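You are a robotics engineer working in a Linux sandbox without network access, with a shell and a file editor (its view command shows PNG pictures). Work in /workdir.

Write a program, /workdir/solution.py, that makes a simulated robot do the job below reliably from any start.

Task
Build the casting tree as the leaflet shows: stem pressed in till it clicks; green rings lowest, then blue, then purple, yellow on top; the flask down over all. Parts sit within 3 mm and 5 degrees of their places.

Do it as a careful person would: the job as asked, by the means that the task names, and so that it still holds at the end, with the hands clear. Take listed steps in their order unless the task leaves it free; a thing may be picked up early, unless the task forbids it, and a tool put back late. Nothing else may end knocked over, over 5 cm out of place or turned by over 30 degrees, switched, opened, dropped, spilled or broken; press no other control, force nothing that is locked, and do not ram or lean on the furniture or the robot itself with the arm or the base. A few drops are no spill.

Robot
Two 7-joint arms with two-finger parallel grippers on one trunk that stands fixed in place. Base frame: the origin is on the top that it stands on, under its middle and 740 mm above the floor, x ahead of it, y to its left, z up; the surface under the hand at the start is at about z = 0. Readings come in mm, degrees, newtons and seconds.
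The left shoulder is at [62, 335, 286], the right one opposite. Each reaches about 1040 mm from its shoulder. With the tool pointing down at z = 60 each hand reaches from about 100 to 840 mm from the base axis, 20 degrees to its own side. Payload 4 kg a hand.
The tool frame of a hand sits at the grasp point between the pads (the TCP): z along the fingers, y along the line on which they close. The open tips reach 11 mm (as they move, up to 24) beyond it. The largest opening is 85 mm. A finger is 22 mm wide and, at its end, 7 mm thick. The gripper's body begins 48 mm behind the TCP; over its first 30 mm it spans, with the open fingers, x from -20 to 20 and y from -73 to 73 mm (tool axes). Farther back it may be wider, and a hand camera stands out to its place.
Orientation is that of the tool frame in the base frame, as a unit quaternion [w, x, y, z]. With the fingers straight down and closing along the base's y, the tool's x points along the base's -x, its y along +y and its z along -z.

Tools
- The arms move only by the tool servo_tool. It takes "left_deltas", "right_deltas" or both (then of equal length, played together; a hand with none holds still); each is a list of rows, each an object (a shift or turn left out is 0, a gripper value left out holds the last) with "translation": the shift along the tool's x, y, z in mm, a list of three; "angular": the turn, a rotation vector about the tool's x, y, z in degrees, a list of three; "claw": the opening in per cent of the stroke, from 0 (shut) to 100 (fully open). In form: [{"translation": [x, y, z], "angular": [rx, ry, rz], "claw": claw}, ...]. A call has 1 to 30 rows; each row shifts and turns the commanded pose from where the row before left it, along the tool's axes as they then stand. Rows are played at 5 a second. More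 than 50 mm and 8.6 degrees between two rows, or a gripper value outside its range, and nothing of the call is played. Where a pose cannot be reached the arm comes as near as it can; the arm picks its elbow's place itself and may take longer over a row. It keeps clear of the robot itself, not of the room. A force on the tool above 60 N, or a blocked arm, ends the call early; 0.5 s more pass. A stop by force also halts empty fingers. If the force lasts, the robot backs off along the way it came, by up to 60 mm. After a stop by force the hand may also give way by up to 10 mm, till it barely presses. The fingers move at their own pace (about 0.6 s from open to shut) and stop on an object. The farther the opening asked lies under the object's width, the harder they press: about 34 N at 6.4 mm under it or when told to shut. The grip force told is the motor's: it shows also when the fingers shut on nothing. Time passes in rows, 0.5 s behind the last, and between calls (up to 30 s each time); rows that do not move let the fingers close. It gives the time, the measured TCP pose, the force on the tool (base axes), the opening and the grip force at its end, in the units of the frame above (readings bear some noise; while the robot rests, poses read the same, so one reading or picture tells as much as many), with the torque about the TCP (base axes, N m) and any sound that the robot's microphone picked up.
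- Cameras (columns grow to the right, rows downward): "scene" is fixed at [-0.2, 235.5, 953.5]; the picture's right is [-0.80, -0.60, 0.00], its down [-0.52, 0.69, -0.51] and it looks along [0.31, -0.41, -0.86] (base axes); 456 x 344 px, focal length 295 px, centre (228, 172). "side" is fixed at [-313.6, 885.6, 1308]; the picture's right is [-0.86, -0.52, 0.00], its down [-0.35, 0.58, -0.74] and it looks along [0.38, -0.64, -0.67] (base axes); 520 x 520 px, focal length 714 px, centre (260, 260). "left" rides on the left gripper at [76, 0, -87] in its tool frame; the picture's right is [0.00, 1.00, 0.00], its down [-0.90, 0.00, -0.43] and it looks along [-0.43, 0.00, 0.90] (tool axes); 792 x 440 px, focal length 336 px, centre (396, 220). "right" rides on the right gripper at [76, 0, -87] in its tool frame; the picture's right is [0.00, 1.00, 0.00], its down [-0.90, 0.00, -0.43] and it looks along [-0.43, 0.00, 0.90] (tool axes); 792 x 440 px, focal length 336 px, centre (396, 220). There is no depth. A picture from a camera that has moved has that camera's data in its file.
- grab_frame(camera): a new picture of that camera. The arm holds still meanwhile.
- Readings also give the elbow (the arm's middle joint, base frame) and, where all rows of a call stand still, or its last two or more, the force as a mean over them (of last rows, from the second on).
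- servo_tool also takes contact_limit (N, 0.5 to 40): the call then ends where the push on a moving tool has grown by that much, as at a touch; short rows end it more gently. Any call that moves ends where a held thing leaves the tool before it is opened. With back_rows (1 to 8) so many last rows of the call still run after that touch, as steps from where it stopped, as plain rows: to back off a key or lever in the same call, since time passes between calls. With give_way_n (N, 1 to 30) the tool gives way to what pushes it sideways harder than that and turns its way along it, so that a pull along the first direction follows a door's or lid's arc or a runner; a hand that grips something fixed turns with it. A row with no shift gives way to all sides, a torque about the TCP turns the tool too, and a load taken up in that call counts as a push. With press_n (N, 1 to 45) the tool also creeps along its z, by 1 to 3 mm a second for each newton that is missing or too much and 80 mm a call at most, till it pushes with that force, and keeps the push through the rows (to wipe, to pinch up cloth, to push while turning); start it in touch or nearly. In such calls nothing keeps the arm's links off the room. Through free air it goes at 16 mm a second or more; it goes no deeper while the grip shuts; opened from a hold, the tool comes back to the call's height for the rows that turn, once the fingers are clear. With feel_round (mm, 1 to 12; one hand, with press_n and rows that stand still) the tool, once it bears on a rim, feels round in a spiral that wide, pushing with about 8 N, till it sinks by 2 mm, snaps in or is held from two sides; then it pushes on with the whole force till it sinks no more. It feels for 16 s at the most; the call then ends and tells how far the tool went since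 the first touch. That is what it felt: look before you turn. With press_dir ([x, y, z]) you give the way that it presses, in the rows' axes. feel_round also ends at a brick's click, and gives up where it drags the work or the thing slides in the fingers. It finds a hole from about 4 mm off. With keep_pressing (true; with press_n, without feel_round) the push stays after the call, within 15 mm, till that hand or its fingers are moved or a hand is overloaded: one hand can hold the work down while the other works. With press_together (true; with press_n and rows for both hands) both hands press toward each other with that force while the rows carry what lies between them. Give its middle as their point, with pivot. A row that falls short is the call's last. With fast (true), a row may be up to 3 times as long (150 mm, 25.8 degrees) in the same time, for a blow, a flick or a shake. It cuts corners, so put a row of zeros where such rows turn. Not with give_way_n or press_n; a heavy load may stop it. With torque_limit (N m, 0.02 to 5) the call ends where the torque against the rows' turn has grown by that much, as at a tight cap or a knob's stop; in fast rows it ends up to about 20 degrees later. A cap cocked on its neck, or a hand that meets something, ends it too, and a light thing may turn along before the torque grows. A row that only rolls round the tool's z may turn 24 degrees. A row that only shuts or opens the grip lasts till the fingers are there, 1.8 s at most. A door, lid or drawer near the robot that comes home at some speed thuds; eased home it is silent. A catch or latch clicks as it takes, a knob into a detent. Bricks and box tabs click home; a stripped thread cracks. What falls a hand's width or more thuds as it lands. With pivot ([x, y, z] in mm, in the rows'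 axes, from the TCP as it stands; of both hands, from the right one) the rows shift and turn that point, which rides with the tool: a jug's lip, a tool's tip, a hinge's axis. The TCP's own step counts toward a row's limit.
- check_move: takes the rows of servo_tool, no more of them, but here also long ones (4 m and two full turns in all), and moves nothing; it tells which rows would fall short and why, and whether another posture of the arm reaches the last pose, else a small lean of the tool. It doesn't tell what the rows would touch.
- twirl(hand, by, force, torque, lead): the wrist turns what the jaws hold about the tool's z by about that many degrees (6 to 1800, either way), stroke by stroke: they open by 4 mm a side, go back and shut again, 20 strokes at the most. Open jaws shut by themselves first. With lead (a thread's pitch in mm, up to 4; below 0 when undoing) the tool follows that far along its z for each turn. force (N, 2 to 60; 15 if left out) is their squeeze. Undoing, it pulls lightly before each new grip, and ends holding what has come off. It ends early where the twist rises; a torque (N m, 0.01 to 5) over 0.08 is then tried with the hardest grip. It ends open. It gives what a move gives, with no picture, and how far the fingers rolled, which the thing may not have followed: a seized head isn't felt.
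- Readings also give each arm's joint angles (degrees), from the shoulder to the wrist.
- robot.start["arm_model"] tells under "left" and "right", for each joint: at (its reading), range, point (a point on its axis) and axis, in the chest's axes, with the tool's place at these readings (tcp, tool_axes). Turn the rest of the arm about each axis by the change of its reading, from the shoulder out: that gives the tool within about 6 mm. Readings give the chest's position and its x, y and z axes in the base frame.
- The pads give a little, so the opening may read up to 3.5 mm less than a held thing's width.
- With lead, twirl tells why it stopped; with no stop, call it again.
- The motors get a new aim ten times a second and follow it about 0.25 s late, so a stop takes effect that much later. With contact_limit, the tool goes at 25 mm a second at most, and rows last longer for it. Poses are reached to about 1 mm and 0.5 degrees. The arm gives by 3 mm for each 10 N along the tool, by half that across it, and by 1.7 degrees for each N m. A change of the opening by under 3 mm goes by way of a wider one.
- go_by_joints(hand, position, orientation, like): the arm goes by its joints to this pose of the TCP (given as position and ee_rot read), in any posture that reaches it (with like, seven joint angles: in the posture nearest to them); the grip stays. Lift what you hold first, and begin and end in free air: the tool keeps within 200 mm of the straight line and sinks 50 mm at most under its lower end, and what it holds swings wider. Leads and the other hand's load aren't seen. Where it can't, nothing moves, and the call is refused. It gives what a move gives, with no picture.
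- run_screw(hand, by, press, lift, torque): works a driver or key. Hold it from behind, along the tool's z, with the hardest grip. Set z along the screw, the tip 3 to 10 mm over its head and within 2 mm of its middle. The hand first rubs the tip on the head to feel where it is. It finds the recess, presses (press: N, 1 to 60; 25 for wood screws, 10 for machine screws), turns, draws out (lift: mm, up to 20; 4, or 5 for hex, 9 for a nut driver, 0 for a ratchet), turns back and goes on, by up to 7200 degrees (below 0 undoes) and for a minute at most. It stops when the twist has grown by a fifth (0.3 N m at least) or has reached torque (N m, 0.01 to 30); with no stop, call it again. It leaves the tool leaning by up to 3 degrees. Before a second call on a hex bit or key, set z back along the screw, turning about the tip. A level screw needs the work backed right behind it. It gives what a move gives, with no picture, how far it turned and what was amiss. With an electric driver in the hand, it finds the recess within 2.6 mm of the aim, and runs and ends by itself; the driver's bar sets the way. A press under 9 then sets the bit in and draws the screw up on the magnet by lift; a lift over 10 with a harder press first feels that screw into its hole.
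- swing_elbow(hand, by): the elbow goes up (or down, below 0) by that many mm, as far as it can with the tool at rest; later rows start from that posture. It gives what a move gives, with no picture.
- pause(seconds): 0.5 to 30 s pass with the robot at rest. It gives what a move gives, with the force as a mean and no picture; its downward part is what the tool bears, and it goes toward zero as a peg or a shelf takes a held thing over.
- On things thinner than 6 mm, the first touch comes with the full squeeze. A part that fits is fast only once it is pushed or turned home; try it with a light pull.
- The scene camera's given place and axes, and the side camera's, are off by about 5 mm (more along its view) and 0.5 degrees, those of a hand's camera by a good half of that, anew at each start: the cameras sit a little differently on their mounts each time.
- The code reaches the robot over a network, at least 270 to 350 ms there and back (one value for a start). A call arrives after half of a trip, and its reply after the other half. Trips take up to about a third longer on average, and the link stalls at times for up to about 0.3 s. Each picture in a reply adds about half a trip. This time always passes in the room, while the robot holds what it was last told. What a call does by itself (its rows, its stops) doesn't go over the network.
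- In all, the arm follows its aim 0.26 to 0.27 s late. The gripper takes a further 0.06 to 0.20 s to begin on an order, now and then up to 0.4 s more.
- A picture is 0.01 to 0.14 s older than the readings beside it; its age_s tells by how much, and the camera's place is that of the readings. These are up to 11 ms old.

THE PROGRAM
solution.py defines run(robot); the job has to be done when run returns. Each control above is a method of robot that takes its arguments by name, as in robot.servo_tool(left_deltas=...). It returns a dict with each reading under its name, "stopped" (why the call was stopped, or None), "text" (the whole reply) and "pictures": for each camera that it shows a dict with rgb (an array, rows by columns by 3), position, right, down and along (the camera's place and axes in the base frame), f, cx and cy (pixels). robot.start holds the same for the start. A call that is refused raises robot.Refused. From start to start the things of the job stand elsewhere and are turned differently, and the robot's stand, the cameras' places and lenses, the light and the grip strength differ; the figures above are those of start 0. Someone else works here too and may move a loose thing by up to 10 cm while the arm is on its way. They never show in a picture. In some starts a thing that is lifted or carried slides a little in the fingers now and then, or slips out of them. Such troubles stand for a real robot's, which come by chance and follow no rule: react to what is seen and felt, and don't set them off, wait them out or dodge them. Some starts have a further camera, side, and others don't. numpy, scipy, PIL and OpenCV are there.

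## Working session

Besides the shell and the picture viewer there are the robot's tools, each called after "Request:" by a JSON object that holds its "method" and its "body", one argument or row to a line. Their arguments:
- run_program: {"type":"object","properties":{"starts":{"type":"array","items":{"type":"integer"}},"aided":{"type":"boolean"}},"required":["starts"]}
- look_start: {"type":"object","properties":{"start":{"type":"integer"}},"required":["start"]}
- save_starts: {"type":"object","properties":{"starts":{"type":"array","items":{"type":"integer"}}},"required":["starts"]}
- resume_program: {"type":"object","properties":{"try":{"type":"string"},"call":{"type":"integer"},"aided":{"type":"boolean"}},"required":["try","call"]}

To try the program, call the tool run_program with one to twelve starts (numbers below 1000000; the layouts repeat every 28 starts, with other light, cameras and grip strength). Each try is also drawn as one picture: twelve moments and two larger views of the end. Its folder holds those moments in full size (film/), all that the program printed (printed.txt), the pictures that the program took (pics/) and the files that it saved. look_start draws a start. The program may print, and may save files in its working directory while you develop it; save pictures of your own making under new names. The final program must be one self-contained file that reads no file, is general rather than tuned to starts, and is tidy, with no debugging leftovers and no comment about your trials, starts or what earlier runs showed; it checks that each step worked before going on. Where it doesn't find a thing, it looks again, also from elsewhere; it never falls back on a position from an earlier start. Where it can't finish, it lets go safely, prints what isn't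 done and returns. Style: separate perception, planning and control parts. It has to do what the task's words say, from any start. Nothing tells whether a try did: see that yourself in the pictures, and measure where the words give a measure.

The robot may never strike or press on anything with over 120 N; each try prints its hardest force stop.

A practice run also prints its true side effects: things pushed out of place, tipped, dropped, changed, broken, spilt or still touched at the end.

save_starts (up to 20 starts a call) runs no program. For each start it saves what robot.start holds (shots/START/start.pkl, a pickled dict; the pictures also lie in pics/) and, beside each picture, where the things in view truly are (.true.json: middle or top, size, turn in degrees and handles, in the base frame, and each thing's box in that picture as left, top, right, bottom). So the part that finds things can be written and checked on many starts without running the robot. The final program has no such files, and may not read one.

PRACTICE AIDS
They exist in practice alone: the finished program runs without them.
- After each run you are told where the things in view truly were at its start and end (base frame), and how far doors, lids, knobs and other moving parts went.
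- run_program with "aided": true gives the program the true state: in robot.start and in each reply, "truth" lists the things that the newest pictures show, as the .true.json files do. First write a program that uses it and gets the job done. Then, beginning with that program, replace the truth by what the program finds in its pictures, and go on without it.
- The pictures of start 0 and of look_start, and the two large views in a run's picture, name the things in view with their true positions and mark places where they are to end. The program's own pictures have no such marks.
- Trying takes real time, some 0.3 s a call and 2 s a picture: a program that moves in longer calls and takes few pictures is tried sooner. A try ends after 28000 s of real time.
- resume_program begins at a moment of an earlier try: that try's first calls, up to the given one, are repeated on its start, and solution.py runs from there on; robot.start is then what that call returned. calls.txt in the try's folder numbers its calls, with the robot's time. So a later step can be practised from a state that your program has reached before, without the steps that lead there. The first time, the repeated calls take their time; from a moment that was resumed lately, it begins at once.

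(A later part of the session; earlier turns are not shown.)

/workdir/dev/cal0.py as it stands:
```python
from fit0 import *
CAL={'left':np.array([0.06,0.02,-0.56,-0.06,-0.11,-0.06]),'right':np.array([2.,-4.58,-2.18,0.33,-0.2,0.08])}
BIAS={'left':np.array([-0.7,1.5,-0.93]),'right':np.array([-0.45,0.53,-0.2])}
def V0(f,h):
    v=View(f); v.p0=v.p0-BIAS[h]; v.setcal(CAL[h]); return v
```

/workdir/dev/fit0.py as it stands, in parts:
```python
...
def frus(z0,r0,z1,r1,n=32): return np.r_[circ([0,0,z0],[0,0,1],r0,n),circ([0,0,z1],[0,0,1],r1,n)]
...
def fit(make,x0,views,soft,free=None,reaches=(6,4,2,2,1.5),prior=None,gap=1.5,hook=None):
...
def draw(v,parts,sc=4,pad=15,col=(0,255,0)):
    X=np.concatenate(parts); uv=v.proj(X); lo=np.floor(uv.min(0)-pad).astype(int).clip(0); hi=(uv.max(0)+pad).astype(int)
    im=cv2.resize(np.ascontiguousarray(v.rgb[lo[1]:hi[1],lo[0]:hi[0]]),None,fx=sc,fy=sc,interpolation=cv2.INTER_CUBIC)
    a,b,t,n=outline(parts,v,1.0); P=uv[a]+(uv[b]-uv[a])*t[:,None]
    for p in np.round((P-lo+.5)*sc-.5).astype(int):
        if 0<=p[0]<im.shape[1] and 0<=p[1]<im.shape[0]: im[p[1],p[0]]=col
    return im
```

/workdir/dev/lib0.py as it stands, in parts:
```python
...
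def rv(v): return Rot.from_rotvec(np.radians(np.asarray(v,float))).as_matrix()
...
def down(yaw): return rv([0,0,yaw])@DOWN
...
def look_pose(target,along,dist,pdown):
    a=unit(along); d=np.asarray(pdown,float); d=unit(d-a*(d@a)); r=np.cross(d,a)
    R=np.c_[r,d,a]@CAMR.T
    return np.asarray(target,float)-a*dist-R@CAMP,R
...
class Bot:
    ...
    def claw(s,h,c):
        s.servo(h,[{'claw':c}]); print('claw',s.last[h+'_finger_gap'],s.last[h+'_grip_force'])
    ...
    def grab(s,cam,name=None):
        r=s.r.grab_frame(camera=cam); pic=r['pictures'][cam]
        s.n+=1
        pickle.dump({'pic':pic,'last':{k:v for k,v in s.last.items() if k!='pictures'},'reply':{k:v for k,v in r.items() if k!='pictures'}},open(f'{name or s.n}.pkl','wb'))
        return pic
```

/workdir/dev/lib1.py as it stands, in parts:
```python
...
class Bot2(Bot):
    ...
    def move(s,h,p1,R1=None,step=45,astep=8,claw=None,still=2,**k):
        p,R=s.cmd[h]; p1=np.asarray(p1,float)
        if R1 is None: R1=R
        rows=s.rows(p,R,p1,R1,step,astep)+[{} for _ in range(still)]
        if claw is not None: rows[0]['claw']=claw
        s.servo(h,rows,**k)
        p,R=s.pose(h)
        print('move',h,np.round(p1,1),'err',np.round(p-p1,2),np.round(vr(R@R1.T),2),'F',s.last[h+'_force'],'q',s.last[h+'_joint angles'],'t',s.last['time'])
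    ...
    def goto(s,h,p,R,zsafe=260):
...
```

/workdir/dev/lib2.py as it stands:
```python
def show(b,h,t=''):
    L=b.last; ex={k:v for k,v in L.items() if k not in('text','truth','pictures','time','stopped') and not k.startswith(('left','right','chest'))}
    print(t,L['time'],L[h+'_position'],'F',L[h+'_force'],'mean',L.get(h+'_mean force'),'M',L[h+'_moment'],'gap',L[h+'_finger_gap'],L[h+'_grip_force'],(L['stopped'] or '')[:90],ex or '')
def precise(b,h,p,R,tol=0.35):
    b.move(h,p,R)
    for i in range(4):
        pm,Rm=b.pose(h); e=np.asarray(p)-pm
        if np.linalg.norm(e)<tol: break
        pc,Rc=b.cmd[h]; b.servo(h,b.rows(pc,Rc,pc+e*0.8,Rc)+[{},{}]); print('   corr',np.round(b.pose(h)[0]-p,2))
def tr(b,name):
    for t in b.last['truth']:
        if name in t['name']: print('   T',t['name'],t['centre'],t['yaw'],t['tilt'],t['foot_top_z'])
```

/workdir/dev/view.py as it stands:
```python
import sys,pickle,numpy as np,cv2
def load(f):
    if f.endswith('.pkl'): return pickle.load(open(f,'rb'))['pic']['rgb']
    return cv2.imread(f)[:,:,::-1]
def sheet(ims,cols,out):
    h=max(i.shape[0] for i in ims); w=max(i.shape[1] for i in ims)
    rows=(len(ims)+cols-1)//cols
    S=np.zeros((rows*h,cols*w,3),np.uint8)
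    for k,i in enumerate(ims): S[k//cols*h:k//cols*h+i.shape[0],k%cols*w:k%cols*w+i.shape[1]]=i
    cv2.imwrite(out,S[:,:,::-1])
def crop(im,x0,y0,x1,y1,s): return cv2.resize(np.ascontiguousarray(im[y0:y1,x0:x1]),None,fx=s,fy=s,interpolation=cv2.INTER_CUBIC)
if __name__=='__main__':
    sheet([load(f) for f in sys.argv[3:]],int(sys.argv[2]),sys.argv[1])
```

```bash
cd /workdir; cat runs/008*/printed.txt | cut -c1-220 | grep -v '^left_\|^chest\|^right_'; cd runs/008*; tail -3 calls.txt; python3 ../../dev/view.py ../../v/a.png 2 pre.pkl lift.pkl over.pkl out.pkl
```

```text
move left [400. 330. 350.] err [-0.3  1.2 -0.1] [-0.14 -0.08 -0.02] F [0.1, 0.1, -0.1] q [-62.3, 29.7, -96.1, 93.1, 29.4, 90.1, 175.4] t 3.5
joints right [ 412.6 -265.1  200. ] err [-0.6  0.7  0. ] [-0.24  0.08  0.  ] q [11.7, 14.3, 1.5, 111.5, -0.2, 54.4, -100.2] t 6.4 None
   like [ 12.7  14.2   3.1 111.7  -0.9  54.2 -99.2]
move right [ 412.6 -265.1  200. ] err [-0.4  0.4  0. ] [-0.16  0.16 -0.08] F [0.4, 0.0, 0.0] q [11.6, 14.3, 1.5, 111.5, -0.3, 54.4, -100.2] t 7.9
move right [ 412.6 -265.1  160. ] err [ 0.4 -0.5 -0.1] [ 0.08  0.08 -0.16] F [-0.1, 0.5, 0.1] q [11.3, 18.1, 1.5, 115.4, -0.8, 46.6, -99.4] t 9.4
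move right [ 412.6 -265.1  127.5] err [ 0.4  0.1 -0.5] [ 0.08  0.08 -0.16] F [-1.0, -0.3, 0.8] q [11.4, 21.8, 1.6, 118.0, -1.0, 40.3, -99.2] t 11.5
   corr [ 0.6  0.1 -0.4]
   corr [-0.1 -0.5  0.5]
   corr [-0.7  0.3  0.6]
   corr [ 0.5  0.  -0.7]
claw 9.7 33.7
grip 18.9 [413.1, -265.1, 126.8] F [-0.3, 0.2, 0.1] mean [-0.02, -0.12, 0.19] M [-0.03, 0.0, -0.01] gap 9.7 33.7  
move right [ 412.6 -265.1  215. ] err [ 0.8 -0.9  0.1] [ 0.16 -0.   -0.16] F [-0.3, 0.1, 0.6] q [11.9, 13.0, 2.3, 109.9, -0.7, 57.1, -99.4] t 21.2
lift 21.2 [413.4, -266.0, 215.1] F [-0.3, 0.1, 0.6] mean [-0.61, -0.13, 0.78] M [-0.01, 0.03, -0.03] gap 9.7 33.7  
   T wax stem [413.0, -265.0, 146.0] -146.0 0 [88.0, 204.0]
move right [ 348.8 -150.   185.5] err [ 0.    0.05 -0.8 ] [ 0.4   0.12 -0.02] F [0.6, 0.4, -0.3] q [20.9, 14.2, -12.7, 115.8, 3.6, 50.4, -69.3] t 24.7
   corr [0.1  0.05 0.2 ]
   T wax stem [348.0, -150.0, 117.0] -90.0 0 [59.0, 175.0]
   T stem rest [419.0, 0.0, 9.0] -90.0 0 [0.0, 18.0]
in0 28.1 [349.1, -150.0, 184.2] F [0.2, 0.3, 0.1] mean [-0.3, 0.25, -0.43] M [0.01, 0.01, 0.01] gap 9.7 33.3  
in1 29.6 [349.3, -149.9, 182.9] F [-0.3, 0.2, 0.1] mean [-0.04, 0.07, -0.41] M [-0.01, -0.02, -0.01] gap 9.7 33.7  
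in2 31.1 [349.0, -150.0, 181.6] F [-0.3, -0.5, -0.3] mean [-0.26, -0.52, -0.34] M [-0.02, -0.02, 0.01] gap 9.7 33.2  
in3 32.6 [348.7, -150.1, 180.3] F [-0.9, -0.6, -0.4] mean [-0.1, 0.0, -0.32] M [0.0, 0.02, 0.02] gap 9.7 34.0  
in4 34.0 [348.9, -149.9, 178.6] F [0.1, 0.7, -0.6] mean [0.25, -0.29, -0.19] M [0.03, 0.0, 0.01] gap 9.7 33.8  
in5 35.6 [349.0, -150.0, 176.7] F [0.6, -1.1, 0.2] mean [0.14, -0.37, 0.27] M [-0.05, -0.07, -0.02] gap 9.7 33.6  
in6 37.0 [349.3, -149.9, 175.6] F [-0.1, -0.6, -0.3] mean [0.27, -0.18, -0.18] M [-0.03, -0.02, -0.02] gap 9.7 34.0  
in7 38.5 [349.4, -150.1, 174.4] F [0.3, -0.4, -1.0] mean [-0.14, 0.05, 0.1] M [-0.01, -0.02, 0.03] gap 9.7 33.7  
in8 40.0 [349.3, -150.3, 172.3] F [-0.9, -0.1, -0.9] mean [-0.08, 0.07, -0.03] M [-0.03, -0.02, -0.01] gap 9.7 33.7  
in9 41.5 [349.2, -150.4, 171.2] F [0.5, 0.3, -0.6] mean [0.16, 0.3, -0.25] M [-0.02, 0.04, 0.01] gap 9.7 34.0  
in10 43.0 [349.0, -149.6, 169.7] F [0.2, -0.2, -0.3] mean [0.22, -0.48, -0.2] M [-0.02, -0.02, -0.02] gap 9.7 33.4  
in11 44.5 [349.0, -149.6, 168.8] F [0.0, 0.0, 0.1] mean [0.17, -0.11, -0.38] M [-0.03, 0.0, 0.02] gap 9.7 34.1  
in12 46.0 [348.9, -149.8, 167.7] F [-0.6, -0.2, -0.6] mean [0.23, 0.36, -0.39] M [0.0, -0.05, 0.01] gap 9.7 33.6  
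in13 47.5 [348.8, -149.7, 166.5] F [0.5, 0.5, 0.5] mean [0.08, 0.22, -0.17] M [-0.04, 0.02, -0.02] gap 9.7 33.3  
in14 49.0 [348.9, -149.7, 166.0] F [0.6, -1.0, 0.5] mean [0.21, -0.12, 1.36] M [-0.02, -0.06, -0.01] gap 9.7 34.0  
in15 50.5 [349.3, -150.0, 165.2] F [1.2, -2.1, -0.1] mean [1.04, -1.49, 0.92] M [0.04, 0.01, 0.0] gap 9.7 33.7  {'heard': 'snap'}
in16 51.9 [349.3, -150.0, 165.2] F [1.7, -2.4, 1.5] mean [1.68, -2.99, 2.66] M [-0.02, 0.03, -0.03] gap 9.7 33.5  
in17 53.4 [349.3, -150.0, 165.2] F [1.9, -3.7, 5.3] mean [1.08, -2.89, 5.07] M [0.0, 0.05, -0.01] gap 9.7 33.7  
in18 54.9 [349.3, -149.9, 165.2] F [0.3, -3.8, 7.4] mean [0.97, -3.88, 7.56] M [-0.04, 0.07, -0.04] gap 9.7 33.5  
in19 56.4 [349.3, -149.9, 165.2] F [0.9, -3.1, 9.7] mean [-0.03, -4.32, 9.9] M [-0.09, 0.04, 0.03] gap 9.7 33.7  
in20 57.9 [349.3, -149.9, 165.2] F [-0.5, -4.3, 12.1] mean [-0.46, -4.65, 11.9] M [-0.07, 0.08, -0.03] gap 9.7 33.4  
in21 59.4 [349.4, -149.9, 165.2] F [-0.9, -4.3, 14.6] mean [-0.52, -5.14, 14.53] M [-0.06, 0.06, 0.01] gap 9.7 33.8  
time: 59.4
right joints allow a turn about the tool's z of: [190.0, -320.0]
   T wax stem [349.0, -150.0, 96.0] -90.0 0 [38.0, 154.0]
   T stem rest [419.0, 0.0, 9.0] -90.0 0 [0.0, 18.0]
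claw 25.5 0.1
open 61.7 [349.4, -150.0, 165.2] F [0.5, 0.2, 0.2] mean [0.04, -0.25, -0.22] M [-0.03, -0.03, 0.0] gap 25.5 0.1  
move right [ 348.8 -150.   230. ] err [ 0.3  -0.35 -0.6 ] [-0.03 -0.11 -0.13] F [0.2, -0.4, 0.1] q [20.9, 10.2, -12.6, 111.0, 2.6, 59.0, -68.4] t 63.4
   T wax stem [349.0, -150.0, 96.0] -90.0 0 [38.0, 154.0]
   T stem rest [419.0, 0.0, 9.0] -90.0 0 [0.0, 18.0]
41 61.7 s servo_tool
42 63.4 s servo_tool
43 63.7 s grab_frame
```

View /workdir/v/a.png

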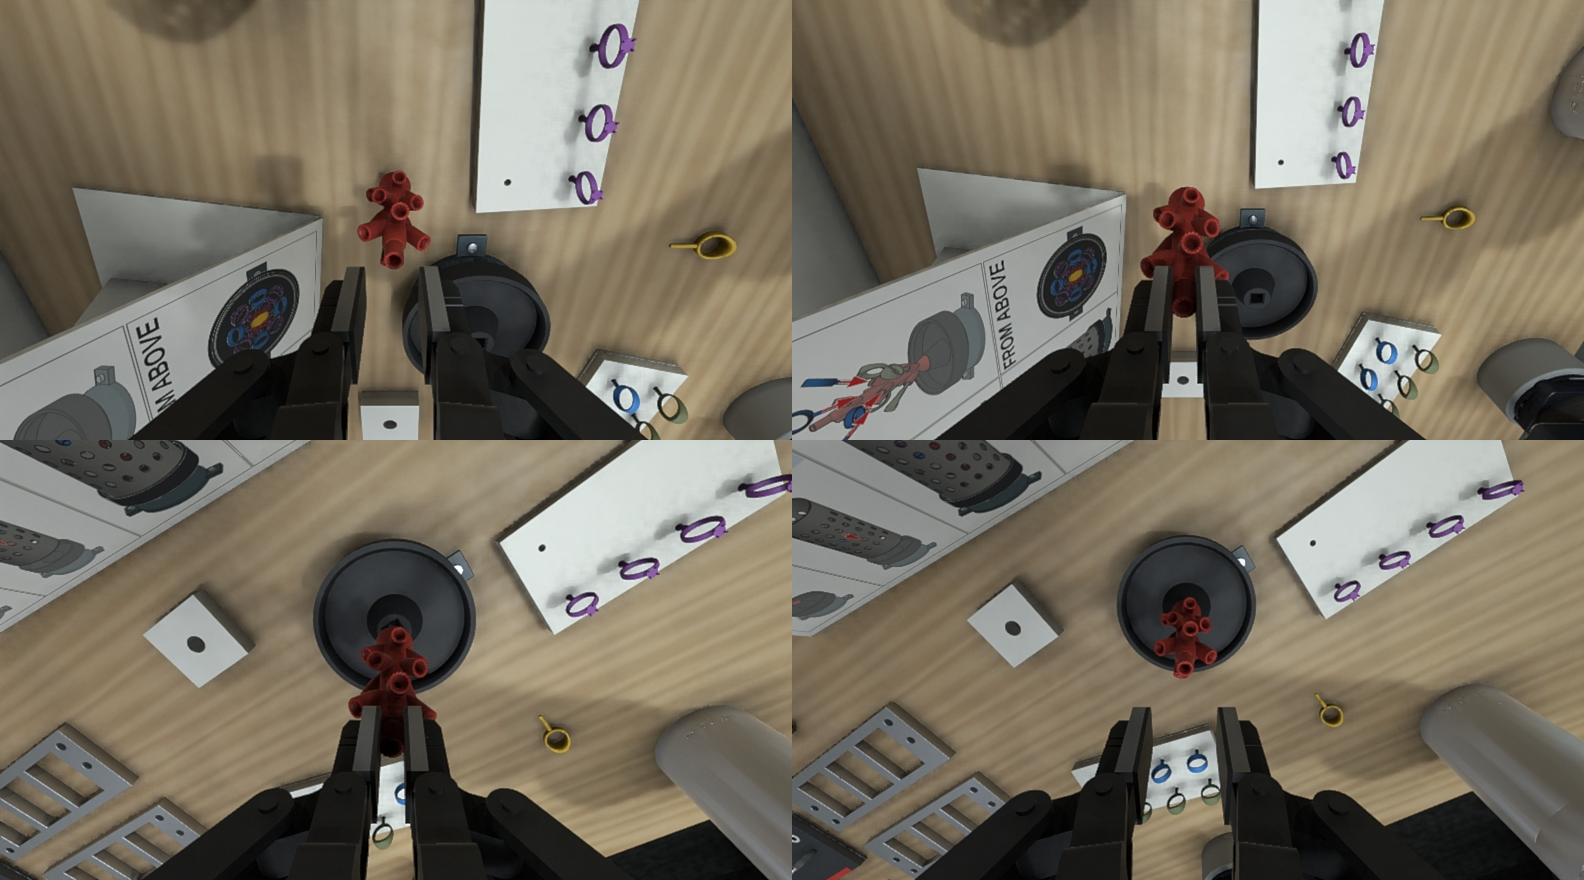

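```bash
cd /workdir/dev; cat > e6.py <<'E'
def run(robot):
    b=Bot2(robot); np.set_printoptions(suppress=True); h='right'
    b.claw(h,100)
    def views(h,T,lst,tag,zs=230):
        for i,(yaw,tilt,d,up) in enumerate(lst):
            Rz=rv([0,0,yaw]); al=Rz@np.array([np.sin(np.radians(tilt)),0,-np.cos(np.radians(tilt))])
            p,R=look_pose(np.array(T),al,d,Rz@[1,0,0])
            if i==0: b.goto(h,p,R,zs)
            else:
                p0,R0=b.cmd[h]; b.move(h,p+[0,0,40],R,still=0); b.move(h,p,R)
            b.grab(h,f'{tag}{i}')
    views(h,[288,-333,15],[(90,20,190,0),(130,35,170,0),(170,40,160,0),(180,55,150,0),(180,15,180,0)],'p')
    views(h,[161,-209,0],[(180,5,170,0),(180,30,160,0),(140,30,160,0),(220,30,160,0)],'y')
    views(h,[492,-448,150],[(90,10,200,0),(90,35,220,0),(135,25,200,0),(180,25,200,0)],'f',280)
    b.goto(h,[300,-450,350],down(90))
    h='left'
    views(h,[191,4,15],[(-90,20,190,0),(-130,35,170,0),(-180,40,160,0),(-194,55,150,0),(-194,15,180,0),(-104,45,170,0)],'g')
E
cat lib0.py lib1.py lib2.py e6.py > ../solution.py
```

```text
(no output)
```

Request:
{"method": "resume_program", "body": {
  "try": "008_start0",
  "call": 43,
  "aided": true
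}}

```text
start 0: the program ran to its end; ended at 172 s after 60 calls; force stops 0; side effects: none; picture: runs/009_start0/film.png
truly, at the start (base frame, mm): signet ring pattern middle [184.0, 71.0, 26.0], turned -97.0 degrees; signet ring pattern middle [174.0, 30.0, 26.0], turned -109.0 degrees; signet ring pattern middle [164.0, -11.0, 26.0], turned -101.0 degrees; signet ring pattern middle [154.0, -52.0, 26.0], turned -113.0 degrees; plain band pattern middle [229.0, 60.0, 25.0], turned -97.0 degrees; plain band pattern middle [219.0, 19.0, 25.0], turned -109.0 degrees; plain band pattern middle [209.0, -22.0, 25.0], turned -101.0 degrees; plain band pattern middle [199.0, -63.0, 25.0], turned -113.0 degrees; claw ring pattern middle [285.0, -270.0, 26.0], turned -80.0 degrees; claw ring pattern middle [287.0, -312.0, 26.0], turned -92.0 degrees; crest ring pattern middle [161.0, -209.0, 4.0], turned -85.0 degrees; casting flask middle [492.0, -448.0, 76.0], turned 159.0 degrees; wax stem middle [412.0, -265.0, 58.0], turned -146.0 degrees; green case middle [359.0, -655.0, 13.0], turned -87.0 degrees; casting tree leaflet middle [593.0, -40.0, 133.0], turned -98.0 degrees; blue case middle [279.0, -650.0, 13.0], turned -94.0 degrees
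truly, at the end (base frame, mm): signet ring pattern middle [184.0, 71.0, 26.0], turned -97.0 degrees; signet ring pattern middle [174.0, 30.0, 26.0], turned -109.0 degrees; signet ring pattern middle [164.0, -11.0, 26.0], turned -101.0 degrees; signet ring pattern middle [154.0, -52.0, 26.0], turned -113.0 degrees; plain band pattern middle [229.0, 60.0, 25.0], turned -97.0 degrees; plain band pattern middle [219.0, 19.0, 25.0], turned -109.0 degrees; plain band pattern middle [209.0, -22.0, 25.0], turned -101.0 degrees; plain band pattern middle [199.0, -63.0, 25.0], turned -113.0 degrees; claw ring pattern middle [285.0, -270.0, 26.0], turned -80.0 degrees; claw ring pattern middle [287.0, -312.0, 26.0], turned -92.0 degrees; claw ring pattern middle [290.0, -354.0, 26.0], turned -84.0 degrees; claw ring pattern middle [292.0, -396.0, 26.0], turned -96.0 degrees; crest ring pattern middle [161.0, -209.0, 4.0], turned -85.0 degrees; casting flask middle [492.0, -448.0, 76.0], turned 159.0 degrees; wax stem middle [349.0, -150.0, 96.0], turned -90.0 degrees; drilled block middle [191.0, 4.0, 8.0], turned -104.0 degrees
truly, parts that move: mailer left lid wing turns from 90 (shut) to 0 (open) degrees: 0 at the start, 0 to 0 on the way, 0 at the end
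] q [-25.5, 21.9, -14.9, 84.3, 5.6, 73.9, 10.1] t 121.0
move right [ 501.2 -448.   243.7] err [ 0.14 -0.1   0.89] [ 0.    0.07 -0.11] F [-0.4, -0.6, 0.7] q [-26.6, 24.0, -16.5, 88.9, 7.1, 67.6, 8.6] t 122.5
move right [ 501.2 -448.   260. ] err [-0.76  0.6   0.4 ] [ 0.   -0.04 -0.11] F [0.2, 0.1, -0.6] q [-26.5, 23.1, -16.6, 87.3, 6.7, 70.1, 8.9] t 124.3
joints right [ 300 -450  350] err [-0.4 -0.1 -0.2] [0. 0. 0.] q [-29.8, -5.8, -2.5, 104.1, -0.3, 81.7, -62.6] t 128.9 None
   like [-32.   -5.7  -4.6 103.9  -0.5  81.8 -62.4]
move right [ 300. -450.  350.] err [-0.2  0.1 -0.1] [0.   0.   0.08] F [0.1, 0.7, -0.2] q [-29.8, -5.8, -2.5, 104.0, -0.3, 81.8, -62.6] t 130.4
joints left [191.    1.5 230. ] err [ 0.   -0.24 -0.2 ] [0.09 0.32 0.1 ] q [89.7, 15.4, 25.6, 105.2, -4.9, 66.1, -152.6] t 148.0 None
   like [  91.9   15.4   28.   105.5   -5.3   65.9 -152. ]
move left [191.    1.5  99.8] err [ 0.3  -0.04 -0.06] [-0.07 -0.    0.08] F [-0.2, 0.4, 0.2] q [85.6, 28.1, 21.8, 116.6, -11.7, 42.7, -146.9] t 149.9
move left [196.2  10.2 121.1] err [ 0.4  -0.49  0.48] [-0.05 -0.36  0.02] F [-0.6, 0.0, 0.9] q [61.1, 19.8, 2.8, 124.4, -17.7, 33.8, -93.8] t 152.6
move left [196.2  10.2  81.1] err [ 1.1   0.51 -0.22] [ 0.02 -0.21  0.11] F [0.2, 0.2, -0.4] q [59.0, 25.6, 0.4, 127.0, -21.0, 25.7, -89.9] t 154.1
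move left [198.4   4.  112.5] err [ 0.31  0.8  -0.01] [-0.13  0.01 -0.1 ] F [0.2, 0.2, 0.0] q [46.9, 28.5, -12.6, 113.7, -9.0, 46.3, -51.6] t 156.9
move left [198.4   4.   72.5] err [ 0.51  0.1  -0.41] [-0.23  0.01  0.03] F [-1.1, 0.0, 0.2] q [47.3, 33.5, -12.3, 115.7, -8.9, 39.4, -50.7] t 158.4
move left [204.4   0.7 102.9] err [ 0.98  0.05 -0.2 ] [-0.15 -0.15  0.01] F [-0.8, -0.2, -0.4] q [39.4, 40.8, -17.9, 100.2, -8.4, 63.1, -36.1] t 160.4
move left [204.4   0.7  62.9] err [ 0.38 -0.15 -0.3 ] [-0.12  0.07  0.02] F [0.7, -0.3, -0.2] q [40.0, 45.4, -17.2, 101.3, -7.9, 57.9, -35.1] t 161.8
move left [178.9   7.  129.6] err [ 0.66 -0.01  0.24] [-0.32  0.17  0.02] F [-0.5, 0.0, 0.3] q [82.4, 17.5, 5.9, 126.0, 13.6, 32.2, -74.1] t 164.3
move left [178.9   7.   89.6] err [ 0.06 -0.21  0.34] [-0.2   0.16 -0.09] F [0.0, 1.0, 0.3] q [83.4, 23.4, 7.2, 128.6, 15.4, 24.0, -76.7] t 165.8
move left [195.7  22.9 118.7] err [0.2  0.33 0.49] [0.08 0.07 0.14] F [-0.6, -0.1, 0.6] q [48.6, 16.3, -3.7, 136.5, -44.8, 20.5, -86.9] t 169.6
move left [195.7  22.9  78.7] err [-0.   -0.27 -0.21] [-0.03 -0.01  0.07] F [-0.5, 0.4, -0.3] q [38.0, 25.3, -17.7, 138.8, -59.7, 8.8, -70.7] t 171.2
```

```bash
cd /workdir; cd runs/009*; grep -i 'stop\|unre\|refus' printed.txt; python3 -c "
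import sys; sys.path.insert(0,'../../dev')
from view import *
L=lambda n:load(n+'.pkl')
sheet([crop(L(n)[::-1,::-1],196,110,596,290,2.4) for n in 'p1 p3 g2 g3 g4 g5'.split()]+[np.hstack([crop(L(n),346,170,446,270,4.3) for n in p]) for p in (('y0','y1'),('y2','y3'))],2,'../../v/a.png')
"
```

```text
unreachable [ 134.94093356 -209.           61.30593301] -20.186644295621733 [105.17643911  27.96827425   0.5289456  165.1866443  110.9053702
```

View /workdir/v/a.png

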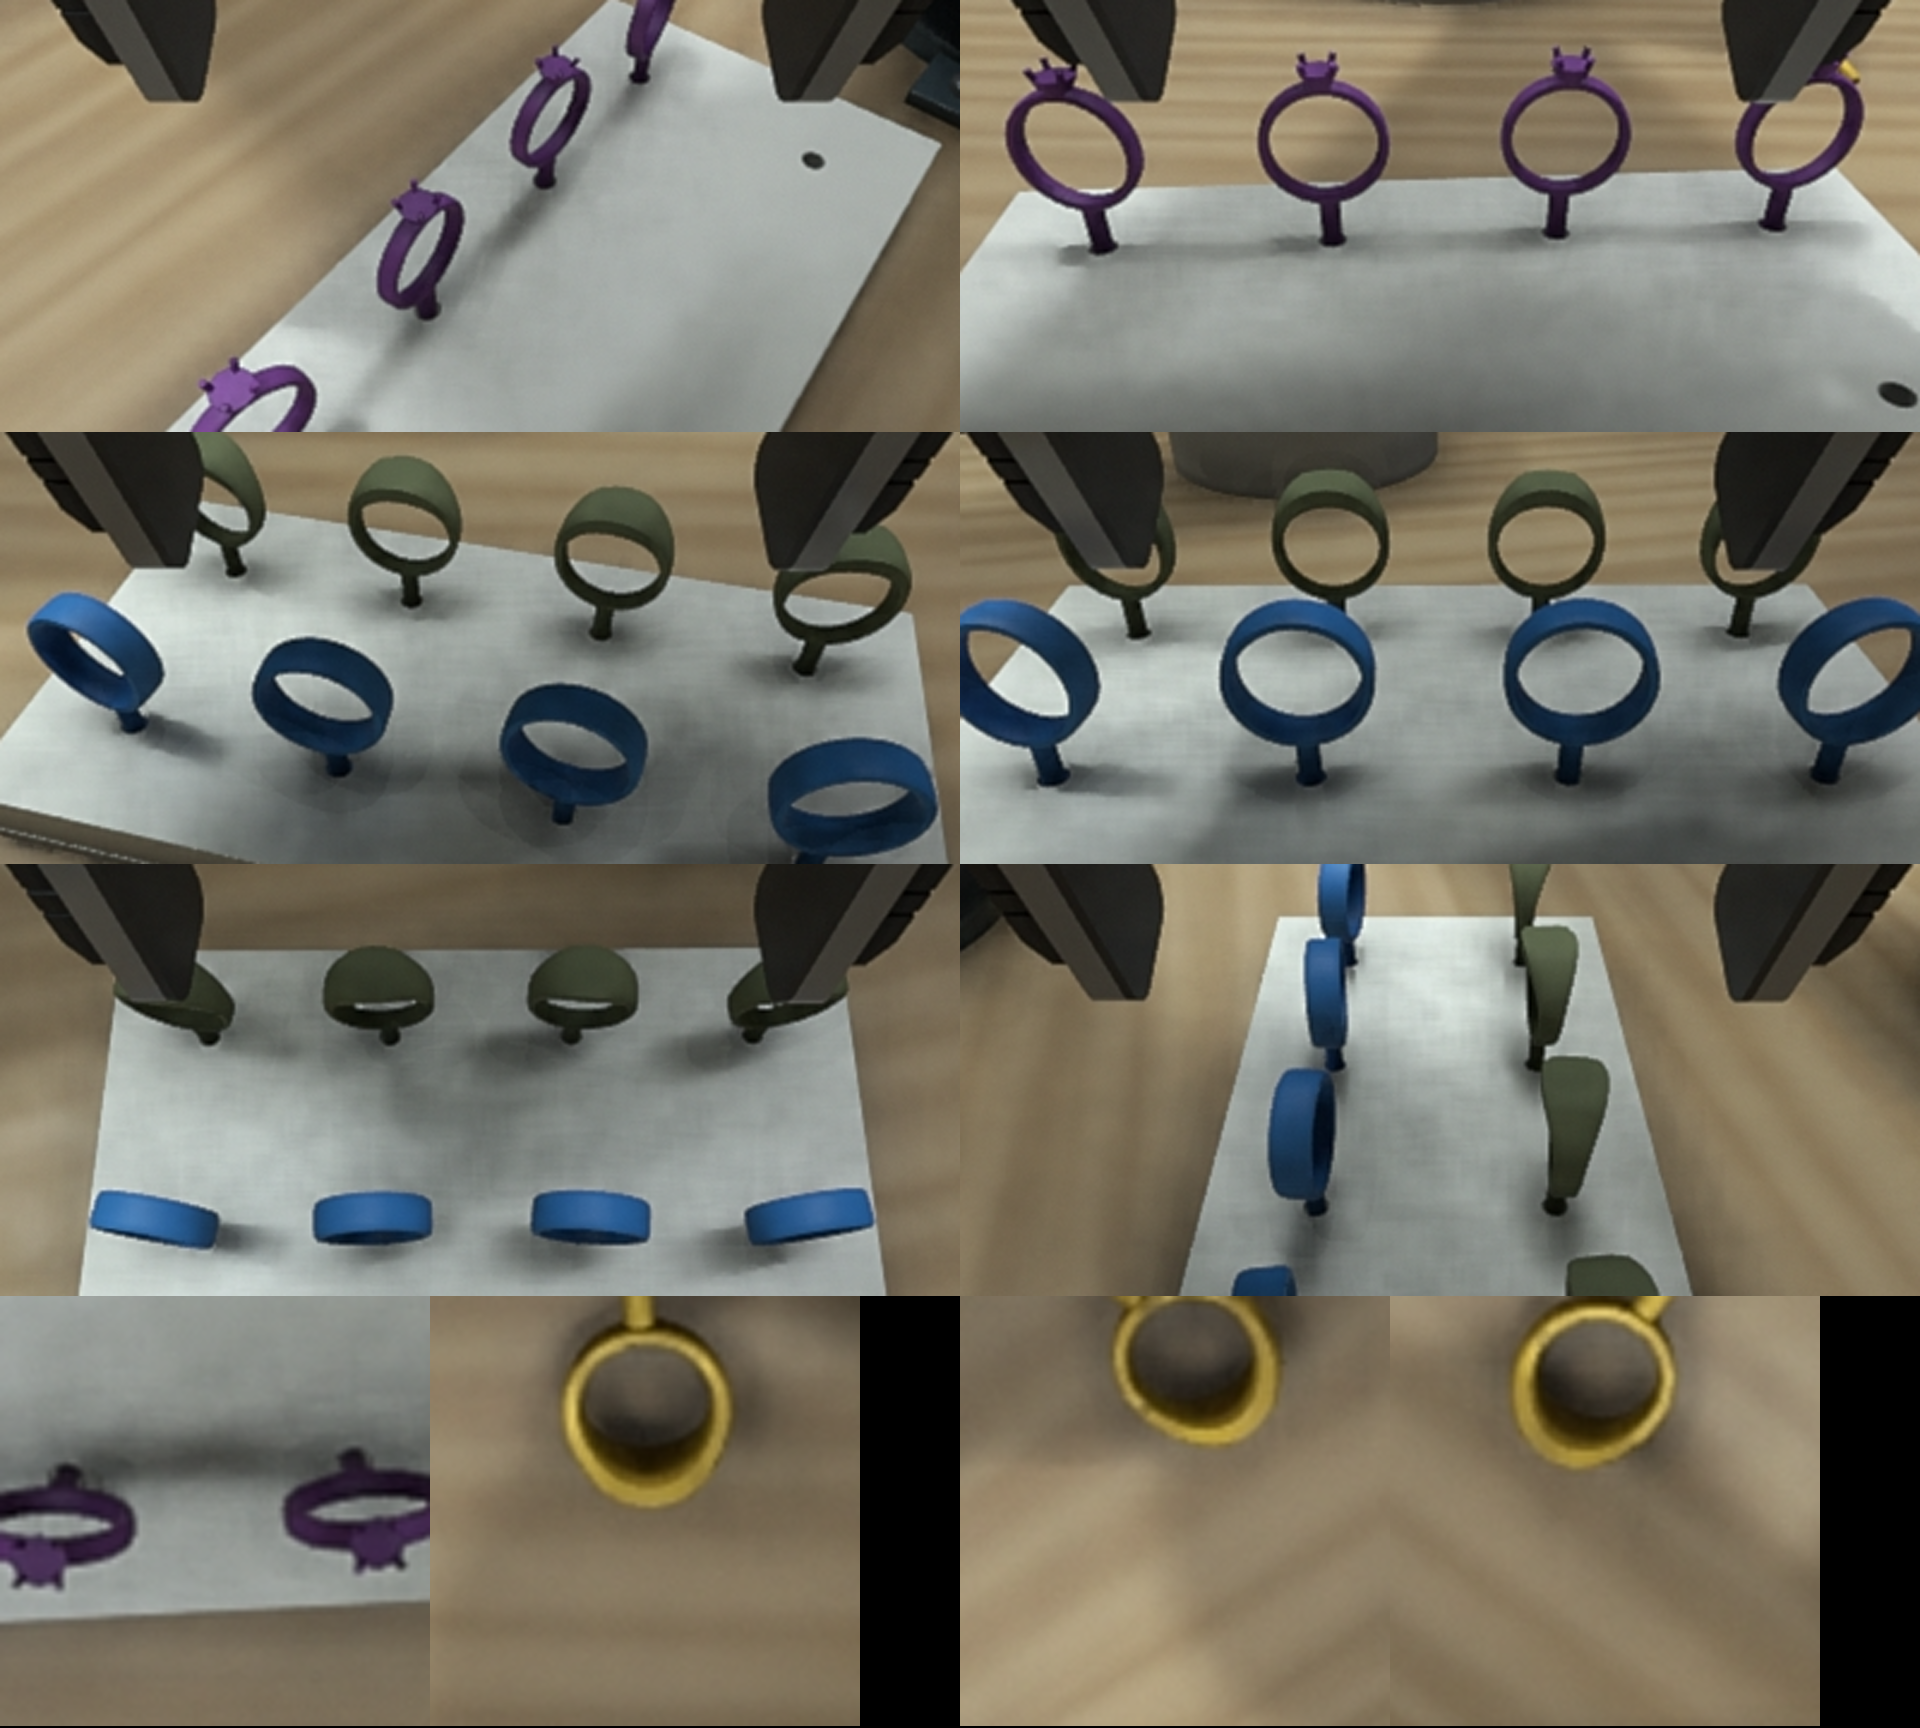

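```bash
cd /workdir/dev; cat > fring.py <<'E'
from cal0 import *
from view import sheet
import sys
def ringparts(ri,t0,t1,w0,w1,pw,pt,c,rp,L,hr0=0,hr1=0,hh=0,n=32):
    ph=np.arange(n+1)*2*np.pi/n; s=(1+np.cos(ph))/2+1e-9; t=t0+(t1-t0)*s**pt; w=(w0+(w1-w0)*s**pw)/2
    sec=np.stack([np.c_[r,y] for r,y in((ri+0*t,w-c),(ri+c+0*t,w),(ri+t-c,w),(ri+t,w-c),(ri+t,c-w),(ri+t-c,-w),(ri+c+0*t,-w),(ri+0*t,c-w))],1)
    X=np.stack([sec[...,0]*np.sin(ph)[:,None],sec[...,1],sec[...,0]*np.cos(ph)[:,None]],-1)
    P=[np.r_[X[i],X[i+1]] for i in range(n)]+[frus(-L,rp,-ri-t0+.3,rp,16)]
    if hh: P.append(frus(ri+t1-.5,hr0,hh,hr1,16))
    return P
def softf(kind):
    def f(v):
        r,g,b=cv2.split(v.im+3)
        x={'blue':((b-r)/(b+r)-.12)/.25,'purple':(((r+b)/2-g)/(r+b)*2-.1)/.25,'green':np.minimum(((g-b)/(g+b)-.04)/.1,((g-r)/(g+r)+.05)/.06),'yellow':((g-b)/(g+b)-.2)/.25}[kind]
        return np.clip(x,0,1)
    return f
if __name__=='__main__':
  D='../runs/009_start0/'; out=[]
  G=[V0(D+f'g{i}.pkl','left') for i in range(6)]; Pv=[V0(D+f'p{i}.pkl','right') for i in range(5)]; Y=[V0(D+f'y{i}.pkl','right') for i in(1,2,3)]+[V0('../runs/004_start0/crest.pkl','right'),V0('../runs/004_start0/rack.pkl','right')]
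  for kind,V,poses,sh in(('blue',G,[(219,19,-109),(209,-22,-101)],[9.2,2.2,2.2,7,7,1,1,.4,1.7,31]),('green',G,[(174,30,-109),(164,-11,-101)],[9.2,2,4,4,11,2,3,.4,1.7,31]),('purple',Pv,[(287,-312,-92),(290,-354,-84)],[9.2,2,2,4,4,1,1,.4,1.7,31,2.5,3.5,14]),('yellow',Y,[(161,-209,-85)],[9.2,2,4,4,14,2,3,.4,1.7,31])):
    ns=len(sh); x0=list(sh)
    for a,b_,c in poses: x0+=[a,b_,35,0,0,c] if kind!='yellow' else [a-9,b_,4.5,83,0,c-0]
    def make(x):
        P=ringparts(*x[:ns]); o=[]
        for k in range(len(poses)):
            q=x[ns+6*k:ns+6*k+6]; R=rv([0,0,q[5]])@rv([q[3],0,0])@rv([0,q[4],0]); o+=[p@R.T+q[:3] for p in P]
        return o
    x,r,obs=fit(make,x0,V,softf(kind),free=range(ns,len(x0)),reaches=(8,5,3))
    free=[i for i in range(len(x0)) if not(i==9 and kind!='yellow') and not(i in(5,6) and kind in('blue','purple'))]
    x,r,obs=fit(make,x,V,softf(kind),free=free,reaches=(3,2,2,1.5,1.5))
    print(kind,x[:ns],x[ns:].reshape(-1,6),np.median(abs(r.fun)),len(r.fun))
    n=len(make(x))//len(poses)
    out+=[draw(V[i],make(x)[:n],5,6) for i in((1,2,3,4) if kind!='yellow' else (0,1,2,3))]
  sheet(out,4,'../v/a.png')
E
python3 fring.py
```

```text
blue [ 9.5   1.94  1.72  6.69  6.97  1.    1.    0.53  1.89 31.  ] [[ 218.75   18.84   34.81   -0.12   -0.22 -108.79]
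 [ 208.77  -21.99   34.79   -0.04   -0.21 -100.89]] 0.22787032386017847 2160
green [ 9.49  1.69  4.76  4.71 10.72  3.98  4.28  0.85  1.94 31.  ] [[ 174.06   29.77   35.03   -0.06   -0.11 -108.84]
 [ 164.07  -11.04   35.01   -0.01   -0.16 -100.93]] 0.19691323804143201 2109
purple [ 9.51  1.48  1.67  3.62  3.6   1.    1.    0.25  1.9  31.    2.53  3.43 13.6 ] [[ 287.34 -312.32   34.89    0.1    -0.12  -91.52]
 [ 289.87 -354.24   34.87    0.02    0.01  -83.57]] 0.17520213384363023 1857
yellow [ 9.88  1.6   3.05  5.64 17.26  3.45  4.47  1.5   1.42 30.52] [[ 152.38 -209.27    5.49   84.69    8.93  -94.6 ]] 0.3529288910101078 1054
```

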